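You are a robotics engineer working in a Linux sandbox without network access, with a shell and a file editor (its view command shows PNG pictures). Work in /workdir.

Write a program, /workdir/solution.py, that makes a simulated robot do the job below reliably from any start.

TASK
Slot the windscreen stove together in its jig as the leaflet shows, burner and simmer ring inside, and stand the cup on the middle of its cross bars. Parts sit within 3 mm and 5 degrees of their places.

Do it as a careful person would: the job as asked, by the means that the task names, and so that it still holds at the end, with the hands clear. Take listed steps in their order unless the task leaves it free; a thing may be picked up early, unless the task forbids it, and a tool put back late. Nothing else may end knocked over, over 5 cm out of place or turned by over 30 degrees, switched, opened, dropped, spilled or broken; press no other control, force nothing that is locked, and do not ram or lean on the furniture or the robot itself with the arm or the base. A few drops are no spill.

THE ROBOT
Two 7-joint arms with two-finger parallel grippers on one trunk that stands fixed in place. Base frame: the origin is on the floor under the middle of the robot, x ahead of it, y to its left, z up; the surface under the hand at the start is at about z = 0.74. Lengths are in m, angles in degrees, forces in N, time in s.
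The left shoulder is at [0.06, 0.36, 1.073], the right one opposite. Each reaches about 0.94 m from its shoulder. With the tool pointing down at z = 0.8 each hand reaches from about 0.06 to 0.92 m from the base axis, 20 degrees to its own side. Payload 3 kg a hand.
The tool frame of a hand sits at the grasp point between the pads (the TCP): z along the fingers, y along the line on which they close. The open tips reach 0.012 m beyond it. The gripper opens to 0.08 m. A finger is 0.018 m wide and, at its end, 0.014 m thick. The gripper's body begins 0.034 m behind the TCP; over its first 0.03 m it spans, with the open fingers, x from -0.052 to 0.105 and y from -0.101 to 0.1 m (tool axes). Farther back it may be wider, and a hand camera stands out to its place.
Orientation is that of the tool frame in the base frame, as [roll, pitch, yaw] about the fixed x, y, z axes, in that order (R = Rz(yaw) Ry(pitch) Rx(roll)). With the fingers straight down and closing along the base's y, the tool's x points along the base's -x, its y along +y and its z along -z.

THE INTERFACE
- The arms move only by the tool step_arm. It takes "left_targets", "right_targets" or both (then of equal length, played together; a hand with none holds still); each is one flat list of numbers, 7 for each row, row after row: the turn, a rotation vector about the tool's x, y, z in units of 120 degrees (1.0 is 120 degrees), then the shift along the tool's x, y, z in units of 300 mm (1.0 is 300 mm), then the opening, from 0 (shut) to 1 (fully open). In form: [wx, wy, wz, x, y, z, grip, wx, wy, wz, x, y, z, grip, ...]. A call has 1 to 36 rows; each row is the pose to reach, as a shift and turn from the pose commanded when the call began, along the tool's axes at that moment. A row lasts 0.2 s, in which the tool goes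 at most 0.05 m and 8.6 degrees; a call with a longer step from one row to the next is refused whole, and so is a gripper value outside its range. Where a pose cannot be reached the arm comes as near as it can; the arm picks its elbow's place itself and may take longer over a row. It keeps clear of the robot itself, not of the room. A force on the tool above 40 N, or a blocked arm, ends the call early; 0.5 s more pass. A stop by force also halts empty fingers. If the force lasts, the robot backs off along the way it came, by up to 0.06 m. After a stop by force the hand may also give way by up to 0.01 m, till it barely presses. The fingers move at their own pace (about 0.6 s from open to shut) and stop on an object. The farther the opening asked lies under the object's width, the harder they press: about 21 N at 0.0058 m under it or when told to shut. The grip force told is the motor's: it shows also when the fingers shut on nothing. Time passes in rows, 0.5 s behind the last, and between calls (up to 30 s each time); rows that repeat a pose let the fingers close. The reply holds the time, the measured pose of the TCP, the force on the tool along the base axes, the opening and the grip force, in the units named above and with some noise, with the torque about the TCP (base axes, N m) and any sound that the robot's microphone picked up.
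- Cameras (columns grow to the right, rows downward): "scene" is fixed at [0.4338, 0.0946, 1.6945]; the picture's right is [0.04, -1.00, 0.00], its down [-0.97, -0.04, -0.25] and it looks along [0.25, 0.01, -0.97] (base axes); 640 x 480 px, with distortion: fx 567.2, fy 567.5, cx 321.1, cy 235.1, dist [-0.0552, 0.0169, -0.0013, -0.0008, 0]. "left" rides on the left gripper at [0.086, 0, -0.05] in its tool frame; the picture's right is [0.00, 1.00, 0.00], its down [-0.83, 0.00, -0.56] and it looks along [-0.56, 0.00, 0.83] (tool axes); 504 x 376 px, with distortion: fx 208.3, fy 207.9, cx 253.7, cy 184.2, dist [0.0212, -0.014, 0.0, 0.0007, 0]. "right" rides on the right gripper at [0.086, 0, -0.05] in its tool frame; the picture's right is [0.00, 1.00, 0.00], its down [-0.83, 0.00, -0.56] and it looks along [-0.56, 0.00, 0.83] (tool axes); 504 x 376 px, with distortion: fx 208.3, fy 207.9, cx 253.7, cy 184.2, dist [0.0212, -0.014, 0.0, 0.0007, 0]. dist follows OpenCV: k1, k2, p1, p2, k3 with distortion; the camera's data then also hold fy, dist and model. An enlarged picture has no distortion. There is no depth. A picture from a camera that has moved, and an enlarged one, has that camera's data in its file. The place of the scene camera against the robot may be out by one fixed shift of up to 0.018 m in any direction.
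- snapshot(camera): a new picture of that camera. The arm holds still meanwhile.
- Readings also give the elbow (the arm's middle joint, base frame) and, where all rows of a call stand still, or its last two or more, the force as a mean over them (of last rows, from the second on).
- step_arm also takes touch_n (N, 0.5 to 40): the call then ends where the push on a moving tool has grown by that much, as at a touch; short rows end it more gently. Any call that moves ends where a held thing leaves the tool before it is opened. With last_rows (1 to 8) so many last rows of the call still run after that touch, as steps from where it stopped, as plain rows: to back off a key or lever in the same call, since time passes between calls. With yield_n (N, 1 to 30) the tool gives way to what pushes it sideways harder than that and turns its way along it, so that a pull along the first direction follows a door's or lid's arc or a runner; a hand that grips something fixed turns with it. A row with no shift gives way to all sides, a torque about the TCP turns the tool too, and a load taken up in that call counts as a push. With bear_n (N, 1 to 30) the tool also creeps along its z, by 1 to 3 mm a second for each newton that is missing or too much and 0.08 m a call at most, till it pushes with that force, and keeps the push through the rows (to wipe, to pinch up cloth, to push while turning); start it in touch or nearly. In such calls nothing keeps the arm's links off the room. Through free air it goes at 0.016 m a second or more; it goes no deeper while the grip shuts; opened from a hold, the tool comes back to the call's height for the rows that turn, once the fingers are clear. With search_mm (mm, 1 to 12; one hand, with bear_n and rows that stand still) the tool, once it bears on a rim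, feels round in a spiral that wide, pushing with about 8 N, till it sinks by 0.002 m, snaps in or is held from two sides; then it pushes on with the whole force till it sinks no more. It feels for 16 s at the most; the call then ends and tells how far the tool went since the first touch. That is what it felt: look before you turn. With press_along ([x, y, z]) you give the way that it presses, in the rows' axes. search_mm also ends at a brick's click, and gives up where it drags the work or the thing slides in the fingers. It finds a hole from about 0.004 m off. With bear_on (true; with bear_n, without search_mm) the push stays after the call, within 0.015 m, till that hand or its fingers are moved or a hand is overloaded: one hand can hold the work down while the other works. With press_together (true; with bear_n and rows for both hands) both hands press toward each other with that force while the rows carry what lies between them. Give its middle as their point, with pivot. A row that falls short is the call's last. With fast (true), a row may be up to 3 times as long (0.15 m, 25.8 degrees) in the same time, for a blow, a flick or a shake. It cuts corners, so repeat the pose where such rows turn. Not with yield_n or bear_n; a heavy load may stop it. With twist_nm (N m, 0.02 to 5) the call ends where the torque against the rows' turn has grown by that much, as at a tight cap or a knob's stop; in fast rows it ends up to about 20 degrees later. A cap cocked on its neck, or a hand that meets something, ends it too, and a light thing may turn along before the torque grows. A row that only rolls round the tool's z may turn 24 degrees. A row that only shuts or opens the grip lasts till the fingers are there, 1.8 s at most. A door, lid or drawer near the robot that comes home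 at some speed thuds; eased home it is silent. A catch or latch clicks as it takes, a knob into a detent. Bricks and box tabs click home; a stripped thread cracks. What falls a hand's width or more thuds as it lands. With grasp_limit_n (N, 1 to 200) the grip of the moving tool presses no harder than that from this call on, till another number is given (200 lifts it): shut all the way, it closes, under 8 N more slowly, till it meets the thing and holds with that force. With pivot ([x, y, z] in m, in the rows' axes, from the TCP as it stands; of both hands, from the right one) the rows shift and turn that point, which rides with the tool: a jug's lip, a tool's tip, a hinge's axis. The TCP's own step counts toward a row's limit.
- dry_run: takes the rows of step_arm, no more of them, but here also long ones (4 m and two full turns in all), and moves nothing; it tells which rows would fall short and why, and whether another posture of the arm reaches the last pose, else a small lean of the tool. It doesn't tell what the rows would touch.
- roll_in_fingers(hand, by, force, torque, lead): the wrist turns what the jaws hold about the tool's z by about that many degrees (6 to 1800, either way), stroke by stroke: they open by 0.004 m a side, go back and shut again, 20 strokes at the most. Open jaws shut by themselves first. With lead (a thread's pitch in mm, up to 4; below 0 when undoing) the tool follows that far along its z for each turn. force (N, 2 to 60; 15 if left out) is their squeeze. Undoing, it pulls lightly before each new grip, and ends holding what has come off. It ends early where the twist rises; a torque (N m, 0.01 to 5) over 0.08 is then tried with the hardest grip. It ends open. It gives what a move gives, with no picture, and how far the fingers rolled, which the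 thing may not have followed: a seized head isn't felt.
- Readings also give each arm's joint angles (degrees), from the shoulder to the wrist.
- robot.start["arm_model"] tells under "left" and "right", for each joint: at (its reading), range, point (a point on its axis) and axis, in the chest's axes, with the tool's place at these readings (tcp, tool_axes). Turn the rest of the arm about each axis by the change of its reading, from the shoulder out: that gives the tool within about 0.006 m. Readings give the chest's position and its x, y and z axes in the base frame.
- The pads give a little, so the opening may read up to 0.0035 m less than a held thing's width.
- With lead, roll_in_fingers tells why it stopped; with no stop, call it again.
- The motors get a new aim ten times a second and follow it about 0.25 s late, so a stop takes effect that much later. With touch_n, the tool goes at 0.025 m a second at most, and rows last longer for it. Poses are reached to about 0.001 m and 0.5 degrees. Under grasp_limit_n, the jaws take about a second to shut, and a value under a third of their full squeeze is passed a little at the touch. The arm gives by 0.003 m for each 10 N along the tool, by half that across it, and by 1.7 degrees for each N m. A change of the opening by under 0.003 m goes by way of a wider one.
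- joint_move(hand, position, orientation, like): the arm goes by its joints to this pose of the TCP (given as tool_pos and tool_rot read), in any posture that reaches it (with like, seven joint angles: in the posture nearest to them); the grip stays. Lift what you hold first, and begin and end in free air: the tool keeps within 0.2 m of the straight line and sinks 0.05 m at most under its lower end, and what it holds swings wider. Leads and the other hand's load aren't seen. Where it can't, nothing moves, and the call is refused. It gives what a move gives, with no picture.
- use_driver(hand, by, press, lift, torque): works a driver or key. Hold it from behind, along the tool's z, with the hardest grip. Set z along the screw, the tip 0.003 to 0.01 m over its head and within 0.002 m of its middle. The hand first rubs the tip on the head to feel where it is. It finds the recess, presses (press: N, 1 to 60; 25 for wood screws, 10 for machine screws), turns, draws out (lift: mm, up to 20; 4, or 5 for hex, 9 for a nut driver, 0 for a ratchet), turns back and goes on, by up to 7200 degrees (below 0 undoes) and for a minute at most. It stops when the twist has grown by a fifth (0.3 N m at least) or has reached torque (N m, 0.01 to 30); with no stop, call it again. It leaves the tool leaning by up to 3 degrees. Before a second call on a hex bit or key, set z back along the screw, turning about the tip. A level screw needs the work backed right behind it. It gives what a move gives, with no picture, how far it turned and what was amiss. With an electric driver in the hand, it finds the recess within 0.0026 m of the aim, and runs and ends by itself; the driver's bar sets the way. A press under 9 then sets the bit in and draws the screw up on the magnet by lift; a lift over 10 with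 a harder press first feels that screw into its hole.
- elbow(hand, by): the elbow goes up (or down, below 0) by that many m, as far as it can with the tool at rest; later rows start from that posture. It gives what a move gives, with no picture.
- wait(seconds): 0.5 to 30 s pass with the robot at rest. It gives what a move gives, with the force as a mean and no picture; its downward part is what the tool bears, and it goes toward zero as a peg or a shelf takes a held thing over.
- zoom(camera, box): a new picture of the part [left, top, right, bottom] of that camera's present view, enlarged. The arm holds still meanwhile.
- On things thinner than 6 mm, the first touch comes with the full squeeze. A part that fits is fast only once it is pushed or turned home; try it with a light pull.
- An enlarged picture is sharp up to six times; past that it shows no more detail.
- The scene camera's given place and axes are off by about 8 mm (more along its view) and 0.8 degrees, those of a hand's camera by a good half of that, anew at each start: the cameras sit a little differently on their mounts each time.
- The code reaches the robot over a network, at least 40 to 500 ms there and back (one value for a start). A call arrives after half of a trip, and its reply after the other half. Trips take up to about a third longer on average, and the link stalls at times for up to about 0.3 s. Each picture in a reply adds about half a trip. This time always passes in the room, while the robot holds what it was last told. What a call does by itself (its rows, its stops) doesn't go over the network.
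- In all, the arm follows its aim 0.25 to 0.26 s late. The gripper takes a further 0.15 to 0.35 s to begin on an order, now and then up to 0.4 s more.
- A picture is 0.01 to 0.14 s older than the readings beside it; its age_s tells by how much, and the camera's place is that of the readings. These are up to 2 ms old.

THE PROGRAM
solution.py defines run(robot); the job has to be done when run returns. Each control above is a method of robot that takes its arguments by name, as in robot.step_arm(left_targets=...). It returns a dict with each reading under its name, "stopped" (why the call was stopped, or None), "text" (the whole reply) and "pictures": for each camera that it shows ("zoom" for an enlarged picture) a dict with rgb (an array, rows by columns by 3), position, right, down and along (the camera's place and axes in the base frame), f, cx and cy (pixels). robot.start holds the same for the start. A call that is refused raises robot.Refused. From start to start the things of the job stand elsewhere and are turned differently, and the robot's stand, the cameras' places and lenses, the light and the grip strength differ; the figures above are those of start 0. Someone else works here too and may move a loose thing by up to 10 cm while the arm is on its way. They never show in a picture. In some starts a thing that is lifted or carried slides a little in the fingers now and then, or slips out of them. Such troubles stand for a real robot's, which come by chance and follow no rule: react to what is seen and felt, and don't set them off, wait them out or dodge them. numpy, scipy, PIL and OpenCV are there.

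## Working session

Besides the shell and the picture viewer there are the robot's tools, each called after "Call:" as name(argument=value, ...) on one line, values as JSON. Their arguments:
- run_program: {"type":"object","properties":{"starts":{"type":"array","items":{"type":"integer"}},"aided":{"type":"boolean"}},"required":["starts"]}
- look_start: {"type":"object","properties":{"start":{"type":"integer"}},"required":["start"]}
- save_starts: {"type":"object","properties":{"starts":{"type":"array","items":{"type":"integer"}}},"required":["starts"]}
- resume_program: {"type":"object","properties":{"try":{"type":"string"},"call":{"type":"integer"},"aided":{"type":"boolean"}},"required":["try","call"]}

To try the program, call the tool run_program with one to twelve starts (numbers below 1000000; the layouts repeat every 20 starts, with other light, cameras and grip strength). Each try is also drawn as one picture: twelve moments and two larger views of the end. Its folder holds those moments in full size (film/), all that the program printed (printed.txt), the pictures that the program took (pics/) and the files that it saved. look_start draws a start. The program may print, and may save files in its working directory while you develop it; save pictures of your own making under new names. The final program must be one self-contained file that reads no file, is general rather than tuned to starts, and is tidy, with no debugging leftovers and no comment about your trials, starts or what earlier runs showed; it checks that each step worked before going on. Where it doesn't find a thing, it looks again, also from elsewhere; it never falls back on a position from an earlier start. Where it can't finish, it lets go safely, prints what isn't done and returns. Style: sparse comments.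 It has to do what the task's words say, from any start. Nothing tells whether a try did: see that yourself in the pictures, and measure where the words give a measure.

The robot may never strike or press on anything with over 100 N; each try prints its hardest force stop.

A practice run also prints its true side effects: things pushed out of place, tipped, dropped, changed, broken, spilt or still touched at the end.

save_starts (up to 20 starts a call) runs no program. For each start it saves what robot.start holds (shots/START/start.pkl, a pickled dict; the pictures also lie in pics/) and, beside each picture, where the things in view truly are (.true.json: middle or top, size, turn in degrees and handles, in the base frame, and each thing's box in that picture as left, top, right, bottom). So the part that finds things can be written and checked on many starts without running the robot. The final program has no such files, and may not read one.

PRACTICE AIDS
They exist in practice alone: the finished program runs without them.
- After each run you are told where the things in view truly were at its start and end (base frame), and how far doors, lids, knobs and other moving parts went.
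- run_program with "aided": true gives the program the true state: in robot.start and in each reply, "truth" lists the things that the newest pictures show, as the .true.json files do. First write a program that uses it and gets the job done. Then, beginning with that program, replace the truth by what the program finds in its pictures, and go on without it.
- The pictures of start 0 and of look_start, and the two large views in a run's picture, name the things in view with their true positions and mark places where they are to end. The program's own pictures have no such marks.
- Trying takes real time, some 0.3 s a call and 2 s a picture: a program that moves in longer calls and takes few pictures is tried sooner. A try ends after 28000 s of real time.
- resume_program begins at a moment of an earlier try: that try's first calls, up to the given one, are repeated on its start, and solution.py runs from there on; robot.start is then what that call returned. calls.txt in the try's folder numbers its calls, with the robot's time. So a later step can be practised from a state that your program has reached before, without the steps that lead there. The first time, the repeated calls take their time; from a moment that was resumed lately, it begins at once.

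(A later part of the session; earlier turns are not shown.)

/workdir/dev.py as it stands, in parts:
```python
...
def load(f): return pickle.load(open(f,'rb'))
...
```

```bash
cd /workdir && ls && cat build.sh && cat src/a_geo.py && cat src/b_models.py
```

```text
build.sh
core.py
dev.py
geo.py
lib0.py
mont.py
pics
runs
shots
solution.py
src
start0
t1.py
t10.py
t11.py
t12.py
t2.py
t3.py
t4.py
t5.py
t6.py
t7.py
t8.py
t9.py
tmp
vis.py
#!/bin/bash
cd /workdir
cat src/[a-z]_*.py > core.py
if [ "$1" = dev ]; then cat core.py shim.py > solution.py; else cp core.py solution.py; fi
"""Builds the windscreen stove in the leaflet's order and stands the cup on it.

Both hand cameras are first calibrated on the jig. Each part is then found by fitting its edges,
grasped clear of its neighbours, measured again in the fingers just above its place,
lowered by touch, and checked once it is let go.
"""
import itertools

import cv2
import numpy as np
from scipy.optimize import least_squares
from scipy.spatial.transform import Rotation as Rot

MM = 0.001
X, Y, Z = np.eye(3)
MM_DEG = np.array([MM] * 3 + [np.pi / 180] * 3)


class Trouble(Exception):
    """A step did not work."""


# ---------------------------------------------------------------- geometry

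def unit(v):
    return v / np.maximum(np.linalg.norm(v, axis=-1, keepdims=True), 1e-12)


def frame(R=None, p=(0, 0, 0)):
    T = np.eye(4)
    if R is not None:
        T[:3, :3] = R
    T[:3, 3] = p
    return T


def turn(axis, degrees):
    return frame(Rot.from_rotvec(np.asarray(axis, float) * degrees, degrees=True).as_matrix())


def shift(x=0.0, y=0.0, z=0.0):
    return frame(p=(x, y, z))


def twist(v):
    return frame(Rot.from_rotvec(v[3:]).as_matrix(), v[:3])


def untwist(T):
    return np.r_[T[:3, 3], Rot.from_matrix(T[:3, :3]).as_rotvec()]


def inv(T):
    return frame(T[:3, :3].T, -T[:3, :3].T @ T[:3, 3])


def apply(T, P):
    return np.asarray(P) @ T[:3, :3].T + T[:3, 3]


def swing(a, b):
    """The smallest turn that takes direction a to b."""
    axis = np.cross(a, b)
    if np.linalg.norm(axis) < 1e-9:
        return np.eye(4) if a @ b > 0 else turn(X, 180)
    return turn(unit(axis), between(a, b))


def between(a, b):
    return np.degrees(np.arctan2(np.linalg.norm(np.cross(a, b)), np.dot(a, b)))


def apart(A, B):
    """Distance and angle between two poses."""
    d = untwist(inv(A) @ B)
    return np.linalg.norm(d[:3]), np.degrees(np.linalg.norm(d[3:]))


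def bearing(v):
    return np.degrees(np.arctan2(v[1], v[0]))


def circle(n):
    a = np.linspace(0, 2 * np.pi, n, endpoint=False)
    return np.c_[np.cos(a), np.sin(a), 0 * a]


# ---------------------------------------------------------------- solids (sizes given in mm)

class Prism:
    """An outline with holes, drawn out along the z of the frame `at`."""

    def __init__(self, outline, z0, z1, at=np.eye(4), holes=(), step=2.0, weight=1.0):
        loops = [np.array(loop, float) * MM for loop in (outline, *holes)]
        z0, z1 = z0 * MM, z1 * MM
        self.at, self.weight = at, weight
        self.lo, self.hi = np.r_[loops[0].min(0), z0], np.r_[loops[0].max(0), z1]
        self.cell = max(0.1 * MM, (self.hi - self.lo)[:2].max() / 1200)
        self.mask = np.zeros(np.ceil((self.hi - self.lo)[1::-1] / self.cell).astype(int) + 1, np.uint8)
        rows = []

        def edge(a, b, n1, n2):
            n = max(1, round(np.linalg.norm(b - a) / (step * MM)))
            rows.extend((a + (b - a) * (i + 0.5) / n, unit(b - a), n1, n2) for i in range(n))

        for k, loop in enumerate(loops):
            corners = np.round((loop - self.lo[:2]) / self.cell * 16).astype(np.int32)
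            cv2.fillPoly(self.mask, [corners], int(k == 0), shift=4)
            ahead = np.roll(loop, -1, 0)
            sense = np.sign(np.sum(loop[:, 0] * ahead[:, 1] - loop[:, 1] * ahead[:, 0])) * (-1 if k else 1)
            d = unit(ahead - loop)
            out = np.c_[d[:, 1], -d[:, 0], np.zeros(len(d))] * sense
            for i, (a, b) in enumerate(zip(loop, ahead)):
                edge(np.r_[a, z0], np.r_[b, z0], out[i], -Z)
                edge(np.r_[a, z1], np.r_[b, z1], out[i], Z)
                if out[i] @ out[i - 1] < 0.85:
                    edge(np.r_[a, z0], np.r_[a, z1], out[i], out[i - 1])
        rows = np.array(rows)
        self.points = apply(at, rows[:, 0])
        self.tangents, self.n1, self.n2 = (rows[:, i] @ at[:3, :3].T for i in (1, 2, 3))

    def edges(self, eye):
        """Points, tangents, outward directions and weights of the edges that face the eye."""
        ray = unit(eye - self.points)
        f1, f2 = np.sum(ray * self.n1, 1), np.sum(ray * self.n2, 1)
        ok = np.maximum(f1, f2) > 0
        w = np.where(np.minimum(f1, f2) < 0.02, 1.0, 0.4) * self.weight
        return self.points[ok], self.tangents[ok], unit(self.n1 + self.n2)[ok], w[ok]

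    def inside(self, P):
        ij = np.round((P[..., :2] - self.lo[:2]) / self.cell).astype(int)
        ij = np.clip(ij, 0, np.array(self.mask.shape[::-1]) - 1)
        return self.mask[ij[..., 1], ij[..., 0]] > 0


class Tube:
    """A round solid about z. `rims` gives the weights of its circles: outer and inner, foot and top."""

    def __init__(self, r0, r1, z0, z1, rims=(1, 1, 1, 1)):
        self.at, self.r0, self.r1 = np.eye(4), r0 * MM, r1 * MM
        self.lo, self.hi = np.array([-r1, -r1, z0]) * MM, np.array([r1, r1, z1]) * MM
        self.rims = list(zip(itertools.product(((self.r1, 1), (self.r0, -1)), ((z0 * MM, -Z), (z1 * MM, Z))), rims))
        self.points = np.concatenate([circle(48) * self.r1 + Z * z * MM
                                      for z in np.linspace(z0, z1, 2 + int((z1 - z0) / 8))])

    def edges(self, eye):
        out, rows = circle(72), []
        for ((r, sense), (z, end)), weight in self.rims:
            P = out * r + Z * z
            ray = unit(eye - P)
            ok = np.maximum(np.sum(ray * out, 1) * sense, ray @ end) > 0
            rows.append((P[ok], np.cross(Z, out)[ok], unit(out * sense + end)[ok], np.full(ok.sum(), weight * (r > 0))))
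        far = np.hypot(*eye[:2])
        z = np.arange(self.lo[2] + MM, self.hi[2], 2 * MM)
        for side in (-1, 1) if far > self.r1 * 1.05 else ():
            a = np.arctan2(eye[1], eye[0]) + side * np.arccos(self.r1 / far)
            n = np.tile([np.cos(a), np.sin(a), 0], (len(z), 1))
            rows.append((n * self.r1 + z[:, None] * Z, 0 * n + Z, n, np.ones(len(z))))
        return tuple(np.concatenate(column) for column in zip(*rows))

    def inside(self, P):
        r = np.hypot(P[..., 0], P[..., 1])
        return (r >= self.r0) & (r <= self.r1)


class Box:
    """A plain block that only hides things or is in the way."""

    def __init__(self, x0, x1, y0, y1, z0, z1, at=np.eye(4)):
        self.at = at
        self.lo = np.array([min(x0, x1), min(y0, y1), min(z0, z1)]) * MM
        self.hi = np.array([max(x0, x1), max(y0, y1), max(z0, z1)]) * MM
        self.corners = apply(at, list(itertools.product(*zip(self.lo, self.hi))))

    def inside(self, P):
        return np.ones(P.shape[:-1], bool)

    def distance(self, P):
        d = np.abs(apply(inv(self.at), P) - (self.lo + self.hi) / 2) - (self.hi - self.lo) / 2
        return np.linalg.norm(np.maximum(d, 0), axis=-1) + np.minimum(d.max(-1), 0)


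def block(x0, x1, y0, y1, z0, z1, **options):
    return Prism([(x0, y0), (x1, y0), (x1, y1), (x0, y1)], z0, z1, **options)


def unhidden(P, eye, things):
    """Which of the points the eye sees past the (solids, pose) pairs."""
    free = np.ones(len(P), bool)
    for solids, T in things:
        for solid in solids:
            back = inv(T @ solid.at)
            a = apply(back, P)
            d = apply(back, eye) - a
            d[np.abs(d) < 1e-9] = 1e-9
            t0, t1 = (solid.lo - a) / d, (solid.hi - a) / d
            near, far = np.maximum(np.minimum(t0, t1).max(1), 0), np.minimum(np.maximum(t0, t1).min(1), 1)
            hit = free & (near < far)
            if hit.any():
                t = near[hit, None] + (far - near)[hit, None] * np.linspace(0.01, 0.99, 20)
                free[hit] = ~solid.inside(a[hit, None] + d[hit, None] * t[..., None]).any(1)
    return free


# ---------------------------------------------------------------- the kit
# The board's frame is at the middle of its top, x away from the robot.

BOARD_Z, BOARD_THICK = 0.752, 12 * MM
FLOOR_TOP, SPAN = 2.7, 46.0
RACK_X, RACKS = 60, ((120, 12), (170, 12), (220, 12), (-120, 12), (-170, 8), (-220, 8))

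BOARD = Box(-140, 140, -260, 260, -12, 0)
TABLE = Box(-900, 900, -1500, 1500, -100, -12)
LEAFLET = Box(0, 340, -280, 280, -80, 0, at=shift(162 * MM, 0, -BOARD_THICK) @ turn(Y, -55))
BACK_ROW = [Box(135, 400, 300, 1200, -12, 85), Box(190, 400, -350, -900, -12, 60)]
RACK_BLOCKS = [block(RACK_X - 28, RACK_X + 28, y + s * 1.3, y + s * 8, 0, h, step=4)
               for y, h in RACKS for s in (-1, 1)]
JIG = [solid for s in (-1, 1) for solid in (block(-70.3, 70.3, s * 61.35, s * 70.3, 0, 3.85, weight=0.6),
                                            block(s * 61.35, s * 70.3, -60.2, 60.2, 0, 3.85, weight=0.6))]
RAIL = np.array([(1.2, FLOOR_TOP), (4.15, FLOOR_TOP), (4.15, 16.85), (2.63, 16.85), (1.2, 14.3)])
FLOOR = [block(-59.8, 59.8, -59.8, 59.8, 0, FLOOR_TOP), Tube(25.7, 27.7, FLOOR_TOP, 5.9, rims=(0, 0.5, 0, 0.7))] + [
    Prism(RAIL * [side, 1] + [y, 0], -30, 30, at=frame(np.array([Y, Z, X]).T))
    for y in (-SPAN, SPAN) for side in (-1, 1)]


def sheet(height, lower, upper, holes_at=None):
    """A 114 mm plate along x with chamfered slots (x, depth) from below and from above."""
    def side(slots):
        points = [(-57, 1.5), (-55.5, 0)]
        for x, depth in slots:
            points += [(x - 4.1, 0), (x - 1.6, 2.5), (x - 1.6, depth), (x + 1.6, depth), (x + 1.6, 2.5), (x + 4.1, 0)]
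        return np.array(points + [(55.5, 0), (57, 1.5)])

    outline = np.r_[side(lower), (side(upper) * [1, -1] + [0, height])[::-1]]
    holes = [circle(12)[:, :2] * 3.5 + [x, holes_at] for x in range(-30, 31, 12) if holes_at]
    return [Prism(outline, -1, 1, at=turn(X, 90), holes=holes)]


class Part:
    """A piece of the kit. Its frame is at the middle of its foot, z up when built in."""

    def __init__(self, name, solids, height, goal):
        self.name, self.solids, self.height = name, solids, height * MM
        self.goal = goal
        self.points = np.concatenate([solid.points for solid in solids])
        self.middle = Z * self.height / 2
        self.pose, self.placed = None, False

    @property
    def centre(self):
        return apply(self.pose, self.middle)


class Plate(Part):
    width, reach = 2 * MM, 66 * MM

    def __init__(self, name, solids, height, goal, rack, sinks, depth, colour=None):
        super().__init__(name, solids, height, goal)
        self.rack = shift(RACK_X * MM, RACKS[rack][0] * MM)
        self.sinks, self.depth, self.colour = sinks * MM, depth * MM, colour


class Round(Part):

    def __init__(self, name, solids, height, goal, radius, sinks, depth, colour, paint):
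        super().__init__(name, solids, height, goal)
        self.width, self.reach = 2 * radius * MM, np.hypot(radius, height / 2) * MM
        self.sinks, self.depth, self.colour = sinks * MM, depth * MM, colour
        self.paint = np.concatenate([(circle(36) * r + Z * z) * MM for r, z, _ in paint])
        self.paint_normals = np.concatenate([circle(36) * (up == 0) + Z * up for _, _, up in paint])


def make_kit():
    """The parts in the leaflet's order, with their places on the floor plate."""
    def place(x, y, z, yaw=0):
        return shift(x * MM, y * MM, (FLOOR_TOP + z) * MM) @ turn(Z, yaw)

    slots, notches = [(-SPAN, 32.3), (SPAN, 32.3)], [(-SPAN, 6), (SPAN, 6)]
    side_wall = sheet(64, [], [slots[0], (0, 6), slots[1]], holes_at=24)
    end_wall = sheet(64, slots, [(0, 6)], holes_at=13)
    burner = [Tube(0, 24, 0, 26, rims=(0.6, 0, 0, 0)), Tube(0, 24.3, 26, 27, rims=(0.3, 0.3, 0, 0)),
              Tube(0, 23.6, 27, 29.6, rims=(0, 0.7, 0, 0)), Tube(0, 15, 29.6, 30, rims=(0, 2, 0, 0))]
    ring = [Tube(25, 27, 0, 11, rims=(1, 0.7, 0.5, 0)), Tube(10.1, 26.3, 10, 12, rims=(0, 0.3, 0.4, 2))]
    cup = [Tube(27.5, 29.5, 0, 62, rims=(0.7, 1, 0, 1)), Tube(0, 27.5, 0, 2, rims=(0, 0, 0, 0)),
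           Tube(29.5, 30, 42.8, 55.5, rims=(1, 1, 0, 0))]
    ring_paint = ([(r, 12.3, 1) for r in (13, 18, 22, 25)] + [(27.3, z, 0) for z in (3, 8)]
                  + [(r, 9.7, -1) for r in (13, 18, 22)])
    return [
        Round('burner', burner, 30, place(0, 0, 0), 24, 3.5, 14, 'blue', [(24.4, z, 0) for z in range(3, 25, 4)]),
        Round('simmer ring', ring, 12, place(0, 0, 20), 27, 10, 9.5, 'brass', ring_paint),
        Plate('first side wall', side_wall, 64, place(0, -SPAN, 0), 0, 14.5, 18),
        Plate('second side wall', side_wall, 64, place(0, SPAN, 0), 1, 14.5, 18),
        Plate('first end wall', end_wall, 64, place(SPAN, 0, 0, 90), 2, 64, 18),
        Plate('second end wall', end_wall, 64, place(-SPAN, 0, 0, 90), 3, 64, 18),
        Plate('brass cross bar', sheet(24, notches, [(0, 12)]), 24, place(0, 0, 52, 90), 4, 12, 13, 'brass'),
        Plate('red cross bar', sheet(24, [notches[0], (0, 12), notches[1]], []), 24, place(0, 0, 52), 5, 24, 13, 'red'),
        Round('cup', cup, 62, place(0, 0, 76), 30, 0, 22, 'orange', [(30.3, z, 0) for z in (45, 48, 51, 54)]),
    ]
```

```bash
cd /workdir && cat src/c_vision.py && cat lib0.py && cat dev.py && cat mont.py && cat t11.py
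```

```text
# ---------------------------------------------------------------- vision

# Hue from and to, saturation from and to, least value.
COLOURS = {'blue': (205, 255, 0.45, 1, 0.05), 'brass': (34, 56, 0.58, 1, 0.08), 'orange': (13, 31, 0.62, 1, 0.12),
           'red': (340, 372, 0.5, 1, 0.08), 'wood': (22, 46, 0.2, 0.58, 0.12)}


class View:
    """A picture whose camera, with axes right, down and along, stands at T."""

    def __init__(self, picture, T=None):
        axes = np.array([picture['right'], picture['down'], picture['along']]).T
        self.T = frame(Rot.from_matrix(axes).as_matrix(), picture['position']) if T is None else T
        self.rgb, self.dist = picture['rgb'], picture.get('dist')
        self.f = np.array([picture['f'], picture.get('fy', picture['f'])])
        self.c = np.array([picture['cx'], picture['cy']])
        self.size = np.array(self.rgb.shape[1::-1])
        self.image = cv2.GaussianBlur(np.sqrt(self.rgb.astype(np.float32) + 4), (0, 0), 0.7)
        self.hsv = cv2.cvtColor(np.maximum(self.image ** 2 - 4, 0) / 255, cv2.COLOR_RGB2HSV)

    @property
    def eye(self):
        return self.T[:3, 3]

    def bend(self, xy):
        if self.dist is None:
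            return xy
        k1, k2, p1, p2, k3 = self.dist
        x, y = xy[..., 0], xy[..., 1]
        r2 = np.minimum(x * x + y * y, 3)
        g = 1 + r2 * (k1 + r2 * (k2 + r2 * k3))
        return np.stack([x * g + 2 * p1 * x * y + p2 * (r2 + 2 * x * x),
                         y * g + 2 * p2 * x * y + p1 * (r2 + 2 * y * y)], -1)

    def project(self, P):
        C = apply(inv(self.T), P)
        return self.bend(C[..., :2] / np.maximum(C[..., 2:], 1e-4)) * self.f + self.c

    def on_plane(self, uv, z):
        """Where the ray through a pixel meets the level z."""
        xy = seen = (np.asarray(uv, float) - self.c) / self.f
        for _ in range(4):
            xy = xy + seen - self.bend(xy)
        ray = self.T[:3, :3] @ np.r_[xy, 1]
        return self.eye + ray * (z - self.eye[2]) / min(ray[2], -1e-3)

    def within(self, uv, margin=3):
        return np.all((uv > margin) & (uv < self.size - 1 - margin), -1)

    def sees(self, P, things=()):
        ok = self.within(self.project(P)) & ((P - self.eye) @ self.T[:3, 2] > 0.02)
        ok[ok] = unhidden(P[ok], self.eye, things)
        return ok

    def mask(self, colour):
        h0, h1, s0, s1, v0 = COLOURS[colour]
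        h, s, v = np.moveaxis(self.hsv, 2, 0)
        return (((h - h0) % 360 <= h1 - h0) & (s >= s0) & (s <= s1) & (v >= v0)).astype(np.uint8)

    def blobs(self, colour):
        """Middle, area in pixels and outline box of each patch of a colour."""
        mask = self.mask(colour)
        if self.dist is None:
            mask = cv2.morphologyEx(mask, cv2.MORPH_OPEN, np.ones((5, 5), np.uint8))
        _, _, stats, middles = cv2.connectedComponentsWithStats(mask)
        return [(m, s[4], s[:4]) for m, s in zip(middles[1:], stats[1:]) if s[4] >= 8]

    def profiles(self, uv, normal, reach):
        """Edge strength across each point, every half pixel from -reach to reach."""
        across = uv[:, None] + normal[:, None] * np.arange(-reach - 1, reach + 1.1, 0.5)[:, None]
        side = normal[:, None, ::-1] * [1, -1]
        a, b, c = (sample(self.image, across + side * k) for k in (-2, 0, 2))
        mean = (a + b + c) / 3
        strength = np.linalg.norm(mean[:, 4:] - mean[:, :-4], axis=2)
        return np.maximum(strength - 0.4 * np.linalg.norm(a - c, axis=2)[:, 2:-2], 0)


def sample(image, uv):
    uv = np.clip(uv, -10, 2000).astype(np.float32)
    return cv2.remap(image, uv[..., 0], uv[..., 1], cv2.INTER_LINEAR, borderMode=cv2.BORDER_REPLICATE)


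class Fit:
    """The pose that best lays a model's edges on those in the views.

    It is sought near `start`, by shifts and turns in the frame `about` of spread `sigma`
    (mm and degrees). `others` are (solids, pose) pairs that may hide the model.
    `score` is the share of the visible edges that were found.
    """
    FULL, FAINT = 0.9, 0.2

    def __init__(self, views, solids, start, sigma, about=None, others=()):
        self.views, self.solids, self.others = views, solids, list(others)
        self.about = start if about is None else about
        self.rest = inv(self.about) @ start
        self.sigma = np.array(sigma) * MM_DEG
        self.x, self.information, self.score = np.zeros(6), np.eye(6), 0.0
        for width in (1.0, 0.25):
            if not self.choose_points():
                return
            self.anneal(width)
        if self.choose_points():
            for reach in (3, 2, 1.5, 1.5):
                self.refine(reach)

    @property
    def T(self):
        return self.pose(self.x)

    @property
    def covariance(self):
        return np.linalg.inv(self.information) * np.outer(self.sigma, self.sigma)

    def pose(self, x):
        return self.about @ twist(x * self.sigma) @ self.rest

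    def choose_points(self):
        T, self.points = self.T, []
        for view in self.views:
            eye = apply(inv(T), view.eye)
            P, D, N, W = (np.concatenate(column) for column in zip(*(s.edges(eye) for s in self.solids)))
            ok = W > 0
            ok[ok] = view.sees(apply(T, (P + N * 0.2 * MM)[ok]), [(self.solids, T)] + self.others)
            # Edges seen end-on crowd their points into a few pixels.
            W = W * np.minimum(1, 1.5 * np.linalg.norm(np.cross(D, unit(P - eye)), axis=1))
            if ok.any():
                self.points.append((view, P[ok], D[ok], W[ok]))
        return sum(len(p[1]) for p in self.points) >= 20

    def linearise(self):
        T = self.T
        moved = [self.pose(self.x + e * 1e-3) for e in np.eye(6)]
        for view, P, D, W in self.points:
            uv = view.project(apply(T, P))
            normal = unit(view.project(apply(T, P + D * 1e-4)) - uv)[:, ::-1] * [1, -1]
            J = np.stack([np.sum((view.project(apply(M, P)) - uv) * normal, 1) * 1e3 for M in moved], 1)
            yield view, uv, normal, J, W * view.within(uv)

    def anneal(self, width):
        """A population search over the whole spread, on edge profiles that get ever sharper."""
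        terms = list(self.linearise())
        J, W = (np.concatenate([term[i] for term in terms]) for i in (3, 4))
        typical = np.sqrt(np.mean(np.sum(J * J, 1))) * width
        reach = int(np.clip(3.5 * typical, 6, 110))
        G = np.concatenate([view.profiles(uv, normal, reach) for view, uv, normal, _, _ in terms])
        G = np.minimum(G / self.FULL, 1)
        G -= 0.7 * cv2.blur(G, (41, 1))
        rng = np.random.default_rng(0)
        some = rng.permutation(len(J))[:500]
        J, G = J[some].astype(np.float32), (G[some] * W[some, None]).astype(np.float32)
        rows, metric = np.arange(len(J)) * G.shape[1], J.T @ J / len(J)
        pool = np.r_[np.zeros((1, 6)), rng.normal(size=(2500, 6)) * width * rng.choice([0.3, 1, 1.4], (2500, 1))]
        for blur in np.geomspace(max(typical / 5, 1.0), 0.5, 9):
            soft = cv2.GaussianBlur(G, (0, 0), 2 * blur, sigmaY=0.01)
            soft[:, [0, -1]] = 0
            index = np.clip((pool.astype(np.float32) @ J.T + reach) * 2 + 0.5, 0, G.shape[1] - 1).astype(np.int32)
            value = soft.ravel()[index + rows].sum(1) * np.exp(-0.006 * np.sum((pool + self.x) ** 2, 1))
            best = pool[np.argsort(-value)[:40]]
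            step = np.linalg.cholesky(np.linalg.inv(metric / (0.7 * blur) ** 2 + np.eye(6) / (0.5 * width) ** 2))
            jumps = rng.normal(size=(1200, 6)) @ step.T * rng.choice([0.4, 1, 2], (1200, 1))
            pool = np.r_[best, np.zeros((1, 6)), np.repeat(best, 30, 0) + jumps]
        self.x = self.x + best[0]

    def refine(self, reach):
        H, g, found, total = np.eye(6), -self.x, 0.0, 1e-9
        offsets = np.arange(-4, 4.1, 0.5)
        for view, uv, normal, J, W in self.linearise():
            G = view.profiles(uv, normal, 4)
            peaks = G[:, 1:-1] * (G[:, 1:-1] >= G[:, :-2]) * (G[:, 1:-1] > G[:, 2:])
            i = 1 + np.argmax(np.minimum(peaks, self.FULL) * np.exp(-(offsets[1:-1] / reach) ** 2), 1)
            k = np.arange(len(i))
            a, b, c, strength = G[k, i - 1], G[k, i], G[k, i + 1], peaks[k, i - 1]
            d = offsets[i] + 0.5 * np.clip(0.5 * (a - c) / np.minimum(a - 2 * b + c, -1e-6), -0.5, 0.5)
            w = 0.4 * W * np.minimum(strength / self.FULL, 1) * (strength > self.FAINT) / (1 + (3 * d / reach) ** 2)
            H, g = H + J.T @ (J * w[:, None]), g + J.T @ (w * d)
            found += np.sum(W * (np.abs(d) < 1.3) * (strength > self.FAINT))
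            total += W.sum()
        self.x = self.x + np.linalg.solve(H, g)
        self.information, self.score = H, found / total


def match_board(views):
    """The board's rough pose from its wood and the grey floor plate in it, and how well it matches."""
    cell = 4 * MM
    xs, ys = np.arange(0.1, 1.2, cell), np.arange(-0.8, 0.8, cell)
    grid = np.stack(np.meshgrid(xs, ys, [BOARD_Z], indexing='ij'), -1)[:, :, 0]
    wood, count = np.zeros(grid.shape[:2]), np.zeros(grid.shape[:2])
    for view in views:
        uv = view.project(grid)
        seen = view.within(uv)
        wood += seen * (2 * sample(view.mask('wood').astype(np.float32), uv) - 0.7)
        count += seen
    wood = (wood / np.maximum(count, 1)).astype(np.float32)
    span = np.arange(-85, 86) * cell
    best = (-np.inf, None)
    for yaw in sorted(range(-45, 46, 3), key=abs):
        x, y = np.moveaxis(np.stack(np.meshgrid(span, span, indexing='ij'), -1) @ turn(Z, yaw)[:2, :2], 2, 0)
        on = (abs(x) < 0.14) & (abs(y) < 0.26)
        around = (abs(x) < 0.17) & (abs(y) < 0.29) & ~on
        plate = np.maximum(abs(x), abs(y)) < 0.06
        template = on * ~((x > 0) & (abs(y) > 0.1)) - 1.5 * around - 4.0 * plate
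        score = cv2.filter2D(wood, -1, template.astype(np.float32), borderType=cv2.BORDER_CONSTANT)
        i, j = np.unravel_index(score.argmax(), score.shape)
        if score[i, j] > best[0]:
            best = (score[i, j], shift(xs[i], ys[j], BOARD_Z) @ turn(Z, yaw))
    return best[1], best[0] / 9000


def painted(part, T, view, others=()):
    """Pixels at which a round part at T shows its colour, and the area that each stands for."""
    P = apply(T, part.paint)
    facing = np.sum((part.paint_normals @ T[:3, :3].T) * unit(view.eye - P), 1)
    ok = facing > 0.1
    ok[ok] = view.sees(P[ok], [(part.solids, T), *others])
    return view.project(P[ok]), facing[ok] * np.hypot(*part.paint[ok, :2].T)


def paint_match(part, T, views, others=()):
    """The share of the colour expected of a round part at T that is there; None if none could show."""
    found = total = 0.0
    for view in views:
        uv, area = painted(part, T, view, others)
        if len(uv) > 8:
            found += sample(view.mask(part.colour).astype(np.float32), uv[None])[0] @ area
            total += area.sum()
    return found / total if total else None


import numpy as np, cv2, pickle
from scipy.spatial.transform import Rotation as Rot
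DOWN = np.array([[-1.,0,0],[0,1,0],[0,0,-1]])
def Rz(a): return Rot.from_euler('z',a,degrees=True).as_matrix()
def Ry(a): return Rot.from_euler('y',a,degrees=True).as_matrix()
def Rx(a): return Rot.from_euler('x',a,degrees=True).as_matrix()
class B:
    def __init__(s,robot):
        s.r=robot; s.last=robot.start; s.n=0
        s.grip={h:min(1,s.last[h+'_width']/0.08) for h in('left','right')}
    def pose(s,h):
        return np.array(s.last[h+'_tool_pos']),Rot.from_euler('xyz',s.last[h+'_tool_rot'],degrees=True).as_matrix()
    def move(s,h,p,R=None,g=None,step=0.04,hold=0,**kw):
        p0,R0=s.pose(h)
        if R is None:R=R0
        if g is None:g=s.grip[h]
        s.grip[h]=g
        d=R0.T@(np.array(p)-p0); w=Rot.from_matrix(R0.T@R).as_rotvec(degrees=True)
        n=max(1,int(np.ceil(max(np.linalg.norm(d)/step,np.linalg.norm(w)/8))))
        rows=[]
        for i in list(range(1,n+1))+[n]*hold:
            rows+= list(w*i/n/120)+list(d*i/n/0.3)+[g]
        s.last=s.r.step_arm(**{h+'_targets':[float(x) for x in rows]},**kw)
        return s.last
    def keep(s,name,pic):
        pic=dict(pic); pic['reading']={k:v for k,v in s.last.items() if k not in('pictures',)}
        pickle.dump(pic,open(name+'.pkl','wb')); cv2.imwrite(name+'.png',pic['rgb'][...,::-1])
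    def snap(s,h,name):
        r=s.r.snapshot(camera=h); s.keep(name,r['pictures'][h]); return r['pictures'][h]
    def zoom(s,h,box,name):
        r=s.r.zoom(camera=h,box=box); s.keep(name,r['pictures']['zoom']); return r['pictures']['zoom']
    def zoom_at(s,h,target,half,name):
        p,R=s.pose(h)
        pos=p+R@np.array([0.086,0,-0.05]); Rc=np.array([[0,1,0],[-0.827,0,-0.562],[-0.562,0,0.827]])@R.T
        q=Rc@(np.array(target)-pos); u,v=208.3*q[:2]/q[2]+[253.7,184.2]
        w=min(250,max(42,half/q[2]*208.3)); u=np.clip(u,w,504-w); v=np.clip(v,w*.746,376-w*.746)
        return s.zoom(h,[int(u-w),int(v-w*.746),int(u+w),int(v+w*.746)],name)
import pickle,glob,sys,cv2,numpy as np
from mont import mont
np.set_printoptions(precision=2,suppress=True,linewidth=170)
def load(f): return pickle.load(open(f,'rb'))
def draw(fit,k=2):
    ims=[]
    for m in getattr(fit,'marks',[]):
        v,uv,good=m[:3]
        im=cv2.resize(v.rgb[...,::-1],None,fx=k,fy=k,interpolation=cv2.INTER_CUBIC)
        im=(255*(im/255.)**0.75).astype(np.uint8)
        for p,g in zip(uv,good): cv2.circle(im,tuple(np.round((p*k+(k-1)/2)*16).astype(int)),14,(0,255,0) if g else (0,0,255),-1,cv2.LINE_AA,4)
        cv2.putText(im,f'{fit.score:.2f}',(3,16),0,0.6,(0,255,255),2)
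        ims.append(im)
    return ims
import sys,cv2,numpy as np
def mont(files,out,cols=3,scale=1.0,gamma=1.0,label=True):
    ims=[cv2.imread(f) if isinstance(f,str) else f for f in files]
    h=max(i.shape[0] for i in ims); w=max(i.shape[1] for i in ims)
    rows=(len(ims)+cols-1)//cols
    M=np.zeros((rows*h,cols*w,3),np.uint8)
    for k,i in enumerate(ims):
        i=(255*(i/255.)**gamma).astype(np.uint8)
        if label and isinstance(files[k],str): cv2.putText(i,'/'.join(files[k].split('/')[-2:])[:-4],(3,14),0,0.5,(0,255,255),1)
        M[k//cols*h:k//cols*h+i.shape[0],k%cols*w:k%cols*w+i.shape[1]]=i
    if scale!=1: M=cv2.resize(M,None,fx=scale,fy=scale,interpolation=cv2.INTER_AREA if scale<1 else cv2.INTER_CUBIC)
    cv2.imwrite(out,M)
if __name__=='__main__':
    mont(sys.argv[5:],sys.argv[1],int(sys.argv[2]),float(sys.argv[3]),float(sys.argv[4]))
from vis import *
from dev import *
import json
def truth(i):
    T={}
    for f in glob.glob(f'shots/{i}/pics/*.true.json'):
        for t in json.load(open(f))['things']: T[t['name']]=t
    return T
if __name__=='__main__':
  ims=[]
  for i,c in ((0,'scene'),(2,'scene'),(3,'scene'),(9,'scene'),(0,'left'),(2,'left'),(11,'left'),(29,'left')):
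    d=load(f'shots/{i}/start.pkl'); b=np.array(truth(i)['stove floor plate']['centre']); v=View(d['pictures'][c])
    A,B=np.meshgrid(np.arange(.55,-.55,-.0023),np.arange(.4,-.4,-.0023))
    P=np.stack([b[0]+B,b[1]+A,0*A+.74],-1); uv=v.project(P)
    im=(v.sample(v.rgb,uv)*v.within(uv)[...,None])[...,::-1].copy()
    for k in np.arange(-.5,.51,.1):
        x=int((.55-k)/.0023); y=int((.4-k)/.0023); col=(0,255,255) if abs(k)<.01 else (90,160,160)
        cv2.line(im,(x,0),(x,400),col,1); cv2.line(im,(0,y),(600,y),col,1)
    ims.append(im)
  mont(ims,'tmp/a.png',4,1,0.8)
  # colour statistics
  import colorsys
  pts={'burner':[],'ring':[],'cup':[],'wood':[],'mat':[],'steel':[]}
  for i in range(40):
    d=load(f'shots/{i}/start.pkl'); T=truth(i); b=np.array(T['stove floor plate']['centre'])
    for c in('left','right'):
        v=View(d['pictures'][c]); hsv=cv2.cvtColor(v.rgb.astype(np.float32)/255,cv2.COLOR_RGB2HSV)
        def at(p):
            uv=v.project(np.array(p)); 
            if v.within(uv,4) and uv[1]<235: return hsv[int(uv[1])-1:int(uv[1])+2,int(uv[0])-1:int(uv[0])+2].reshape(-1,3)
        for k,p in(('wood',b+[-.1,-.03,-.008]),('wood',b+[-.04,.2,-.008]),('mat',b+[-.22,.0,-.02]),('mat',b+[-.2,-.3,-.02]),('steel',b+[0,0,-.005])):
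            x=at(p)
            if x is not None: pts[k].append(np.median(x,0))
        for k,n in(('ring','brass simmer ring'),):
            if n in T:
                for o in([.018,0,.006],[-.018,0,.006],[0,.018,.006],[0,-.018,.006]):
                    x=at(np.array(T[n]['centre'])+o)
                    if x is not None: pts[k].append(x[np.argmax(x[:,1])])
        for k,n,z,r in(('burner','blue jet burner',0,.024),('cup','orange banded cup',.018,.03)):
            if n in T:
                p=np.array(T[n]['centre']); x=at(p+[0,0,z]+r*unit((v.T[:3,3]-p)*[1,1,0]))
                if x is not None: pts[k].append(x[np.argmax(x[:,1])])
  for k,x in pts.items(): print(k,len(x)); print(np.percentile(np.array(x)*[1,100,100],[2,10,25,50,75,90,98],axis=0).T.round(0))
```

```bash
cd /workdir && cat t12.py; ls runs runs/006_start13 runs/007_start13; cat shots/0/pics/000_scene.true.json | head -80
```

```text
from core import *
from dev import *
from t11 import truth
import time
t0=time.time()
for i in range(40):
    d=load(f'shots/{i}/start.pkl'); b=np.array(truth(i)['stove floor plate']['centre']); o=[]
    for cs in(('left','right','scene'),('left','right')):
        T,s=match_board([View(d['pictures'][c]) for c in cs]); o.append(f'{((T[:3,3]-b)*1000)[:2].round(0)} {bearing(T[:3,0]):.0f} {s:.2f}')
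    print(i,*o,sep=' | ',end='\n' if i%2 else '   ##  ')
print(time.time()-t0)
runs:
002_start0
003_start15
003_start2
004_start15
005_start16
006_start13
006_start9
007_start13

runs/006_start13:
calls.txt
film
film.png
left00.pkl
left00.png
left01.pkl
left01.png
left02.pkl
left02.png
left03.pkl
left03.png
left04.pkl
left04.png
left05.pkl
left05.png
left06.pkl
left06.png
left07.pkl
left07.png
left08.pkl
left08.png
left09.pkl
left09.png
left10.pkl
left10.png
left11.pkl
left11.png
left12.pkl
left12.png
left13.pkl
left13.png
left14.pkl
left14.png
pics
printed.txt
right00.pkl
right00.png
right01.pkl
right01.png
right02.pkl
right02.png
right03.pkl
right03.png
right04.pkl
right04.png
right05.pkl
right05.png
right06.pkl
right06.png
right07.pkl
right07.png
right08.pkl
right08.png
right09.pkl
right09.png
right10.pkl
right10.png
right11.pkl
right11.png
right12.pkl
right12.png
right13.pkl
right13.png
right14.pkl
right14.png
solution.py

runs/007_start13:
bu0.pkl
bu0.png
bu1.pkl
bu1.png
cal0.pkl
cal0.png
cal1.pkl
cal1.png
calls.txt
closed.pkl
closed.png
cu0.pkl
cu0.png
cu1.pkl
cu1.png
film
film.png
h0.pkl
h0.png
h1.pkl
h1.png
h2.pkl
h2.png
h3.pkl
h3.png
pics
printed.txt
ri0.pkl
ri0.png
ri1.pkl
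ri1.png
solution.py
{"time_s": 0.0, "things": [{"name": "blue jet burner", "centre": [0.785, 0.365, 0.762], "size": [0.049, 0.049, 0.03], "yaw": 92.0, "tilt": 21, "foot_top_z": [0.739, 0.785], "box": [171, 151, 203, 183]}, {"name": "brass simmer ring", "centre": [0.408, 0.247, 0.746], "size": [0.054, 0.054, 0.012], "yaw": 87.0, "tilt": 0, "foot_top_z": [0.74, 0.752], "box": [217, 377, 252, 412]}, {"name": "silver side wall", "centre": [0.755, 0.211, 0.784], "size": [0.114, 0.002, 0.064], "yaw": 0.0, "tilt": 2, "foot_top_z": [0.752, 0.816], "box": [266, 144, 277, 221]}, {"name": "silver side wall", "centre": [0.755, 0.261, 0.784], "size": [0.114, 0.002, 0.064], "yaw": 0.0, "tilt": 2, "foot_top_z": [0.752, 0.816], "box": [235, 143, 250, 219]}, {"name": "black end wall", "centre": [0.755, 0.309, 0.784], "size": [0.114, 0.002, 0.064], "yaw": 0.0, "tilt": 2, "foot_top_z": [0.752, 0.816], "box": [208, 142, 221, 217]}, {"name": "black end wall", "centre": [0.755, -0.031, 0.784], "size": [0.114, 0.002, 0.064], "yaw": 0.0, "tilt": 2, "foot_top_z": [0.752, 0.816], "box": [412, 152, 421, 228]}, {"name": "brass cross bar", "centre": [0.755, -0.08, 0.764], "size": [0.114, 0.002, 0.024], "yaw": 0.0, "tilt": 0, "foot_top_z": [0.752, 0.776], "box": [441, 162, 445, 229]}, {"name": "red cross bar", "centre": [0.755, -0.13, 0.764], "size": [0.114, 0.002, 0.024], "yaw": 0.0, "tilt": 0, "foot_top_z": [0.752, 0.776], "box": [469, 164, 475, 231]}, {"name": "orange banded cup", "centre": [0.524, 0.012, 0.777], "size": [0.06, 0.06, 0.062], "yaw": -103.0, "tilt": 13, "foot_top_z": [0.738, 0.815], "box": [367, 308, 408, 350]}, {"name": "red lead", "centre": [0.634, 0.51, 0.743], "corners": [[0.56, 0.534, 0.742], [0.558, 0.491, 0.742], [0.731, 0.48, 0.746], [0.731, 0.54, 0.746]], "top_z": 0.747, "box":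 [85, 195, 122, 222]}, {"name": "stove floor plate", "centre": [0.695, 0.09, 0.76], "size": [0.12, 0.12, 0.017], "yaw": -90.0, "tilt": 0, "foot_top_z": [0.752, 0.769], "box": [304, 190, 378, 262]}, {"name": "slot stove project board", "centre": [0.695, 0.09, 0.752], "size": [0.52, 0.28, 0.024], "yaw": -90.0, "tilt": 0, "foot_top_z": [0.74, 0.764], "box": [182, 144, 496, 317]}, {"name": "red plug", "centre": [0.752, 0.48, 0.746], "size": [0.013, 0.013, 0.046], "yaw": -90.0, "tilt": 90, "foot_top_z": [0.74, 0.753], "box": [117, 173, 129, 197]}, {"name": "red plug", "centre": [0.752, 0.54, 0.746], "size": [0.013, 0.013, 0.046], "yaw": -90.0, "tilt": 90, "foot_top_z": [0.74, 0.753], "box": [84, 171, 95, 196]}]}
```

View /workdir/start0/pics/000_scene.png

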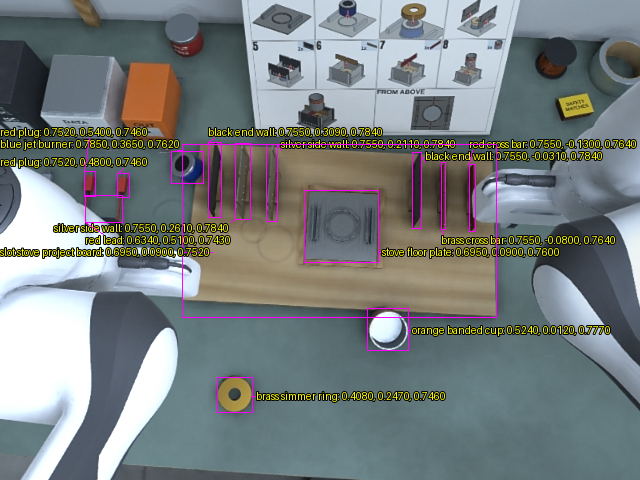

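```bash
cd /workdir && python3 -c "
import pickle,numpy as np
d=pickle.load(open('shots/0/start.pkl','rb'))
print([k for k in d])
import json
print(json.dumps(d['arm_model']['right'])[:1500])
for i in range(0,40,3):
    d=pickle.load(open(f'shots/{i}/start.pkl','rb'))
    p=d['pictures']['left']
    print(i,d['chest position'],d['chest axes'][0],d['left_tool_pos'],d['right_tool_pos'],round(p['f'],1),p['cx'],p['cy'],p['rgb'].shape)
"; cat runs/007_start13/calls.txt | head -20; cat runs/007_start13/printed.txt | head -30
```

```text
['stopped', 'text', 't', 'left_tool_pos', 'left_tool_rot', 'left_ft_force', 'left_moment', 'left_width', 'left_gripper_force', 'left_joint angles', 'left_elbow', 'right_tool_pos', 'right_tool_rot', 'right_ft_force', 'right_moment', 'right_width', 'right_gripper_force', 'right_joint angles', 'right_elbow', 'chest position', 'chest axes', 'pictures', 'arm_model']
{"at": [16.34, 9.81, 5.02, 106.61, -0.95, 63.62, 21.68], "range": [[-164.0, 164.0], [-99.0, 99.0], [-164.0, 164.0], [6.0, 174.0], [-164.0, 164.0], [-33.0, 179.0], [-209.0, 119.0]], "point": [[0.06, -0.36, 0.0], [0.06, -0.36, 0.0], [0.1116, -0.3449, 0.3114], [0.1873, -0.3151, 0.2974], [0.5415, -0.1756, 0.2007], [0.5415, -0.1756, 0.2007], [0.6233, -0.1431, 0.0937]], "axis": [[0.0, 0.0, 1.0], [-0.2814, 0.9596, 0.0], [0.1634, 0.0479, 0.9854], [-0.363, 0.9317, 0.0149], [0.8324, 0.3314, -0.4443], [-0.3699, 0.9291, 0.0], [0.0001, 0.0, -1.0]], "slides": [false, false, false, false, false, false, false], "tcp": [0.6233, -0.1431, -0.0063], "tool_axes": [[-1.0, -0.0004, -0.0001], [-0.0004, 1.0, 0.0], [0.0001, 0.0, -1.0]]}
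0 [0.0002, 0.0, 1.073] [1.0, 0.0004, 0.0] [0.5271, 0.3402, 1.0604] [0.6235, -0.1429, 1.0667] 208.3 253.7 184.2 (376, 504, 3)
3 [-0.0002, -0.0, 1.073] [1.0, 0.0004, 0.0] [0.4976, 0.1946, 1.005] [0.5989, -0.3086, 0.9982] 208.3 253.7 184.2 (376, 504, 3)
6 [-0.0001, 0.0, 1.0731] [1.0, 0.0004, 0.0] [0.5086, 0.1577, 1.0767] [0.4861, -0.2065, 1.0214] 208.3 253.7 184.2 (376, 504, 3)
9 [0.0001, 0.0, 1.0729] [1.0, 0.0004, 0.0] [0.6291, 0.2748, 1.0478] [0.5149, -0.1152, 1.0623] 208.3 253.7 184.2 (376, 504, 3)
12 [-0.0, 0.0, 1.073] [1.0, 0.0004, 0.0] [0.4847, 0.2641, 1.0648] [0.5453, -0.1833, 1.0848] 208.3 253.7 184.2 (376, 504, 3)
15 [0.0001, 0.0, 1.0729] [1.0, 0.0, 0.0] [0.4913, 0.2444, 1.0089] [0.5719, -0.2103, 0.989] 208.3 253.7 184.2 (376, 504, 3)
18 [-0.0001, -0.0002, 1.0728] [1.0, 0.0004, 0.0] [0.3771, 0.635, 1.0317] [0.6305, -0.2365, 1.0332] 208.3 253.7 184.2 (376, 504, 3)
21 [0.0001, 0.0001, 1.0731] [1.0, 0.0, 0.0] [0.5647, 0.2602, 1.0662] [0.531, -0.1934, 1.0334] 208.3 253.7 184.2 (376, 504, 3)
24 [0.0, 0.0001, 1.0732] [1.0, 0.0004, 0.0] [0.529, 0.1639, 1.0603] [0.5328, -0.3147, 1.0175] 208.3 253.7 184.2 (376, 504, 3)
27 [-0.0002, -0.0, 1.0729] [1.0, 0.0, 0.0] [0.5965, 0.3457, 1.0006] [0.4824, -0.0504, 1.0446] 208.3 253.7 184.2 (376, 504, 3)
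30 [-0.0001, -0.0001, 1.0731] [1.0, 0.0004, 0.0] [0.5248, 0.3138, 0.997] [0.5653, -0.1706, 1.0229] 208.3 253.7 184.2 (376, 504, 3)
33 [-0.0001, 0.0, 1.0729] [1.0, 0.0004, 0.0] [0.5972, 0.2899, 1.082] [0.5053, -0.1922, 1.0858] 208.3 253.7 184.2 (376, 504, 3)
36 [-0.0, -0.0, 1.0731] [1.0, 0.0, 0.0] [0.6262, 0.2289, 1.0024] [0.6008, -0.2847, 1.0115] 208.3 253.7 184.2 (376, 504, 3)
39 [-0.0, 0.0, 1.0728] [1.0, 0.0, 0.0] [0.5433, 0.2788, 1.0538] [0.6092, -0.2373, 1.0016] 208.3 253.7 184.2 (376, 504, 3)
1 2.1 s step_arm
2 4.9 s step_arm
3 5.2 s zoom
4 7.0 s step_arm
5 7.3 s zoom
6 9.5 s step_arm
7 9.8 s zoom
8 12.5 s step_arm
9 12.8 s zoom
10 15.3 s step_arm
11 15.7 s zoom
12 18.4 s step_arm
13 18.8 s zoom
14 21.1 s step_arm
15 23.9 s step_arm
16 24.2 s zoom
17 26.9 s step_arm
18 27.2 s zoom
19 29.6 s step_arm
20 33.4 s step_arm
```

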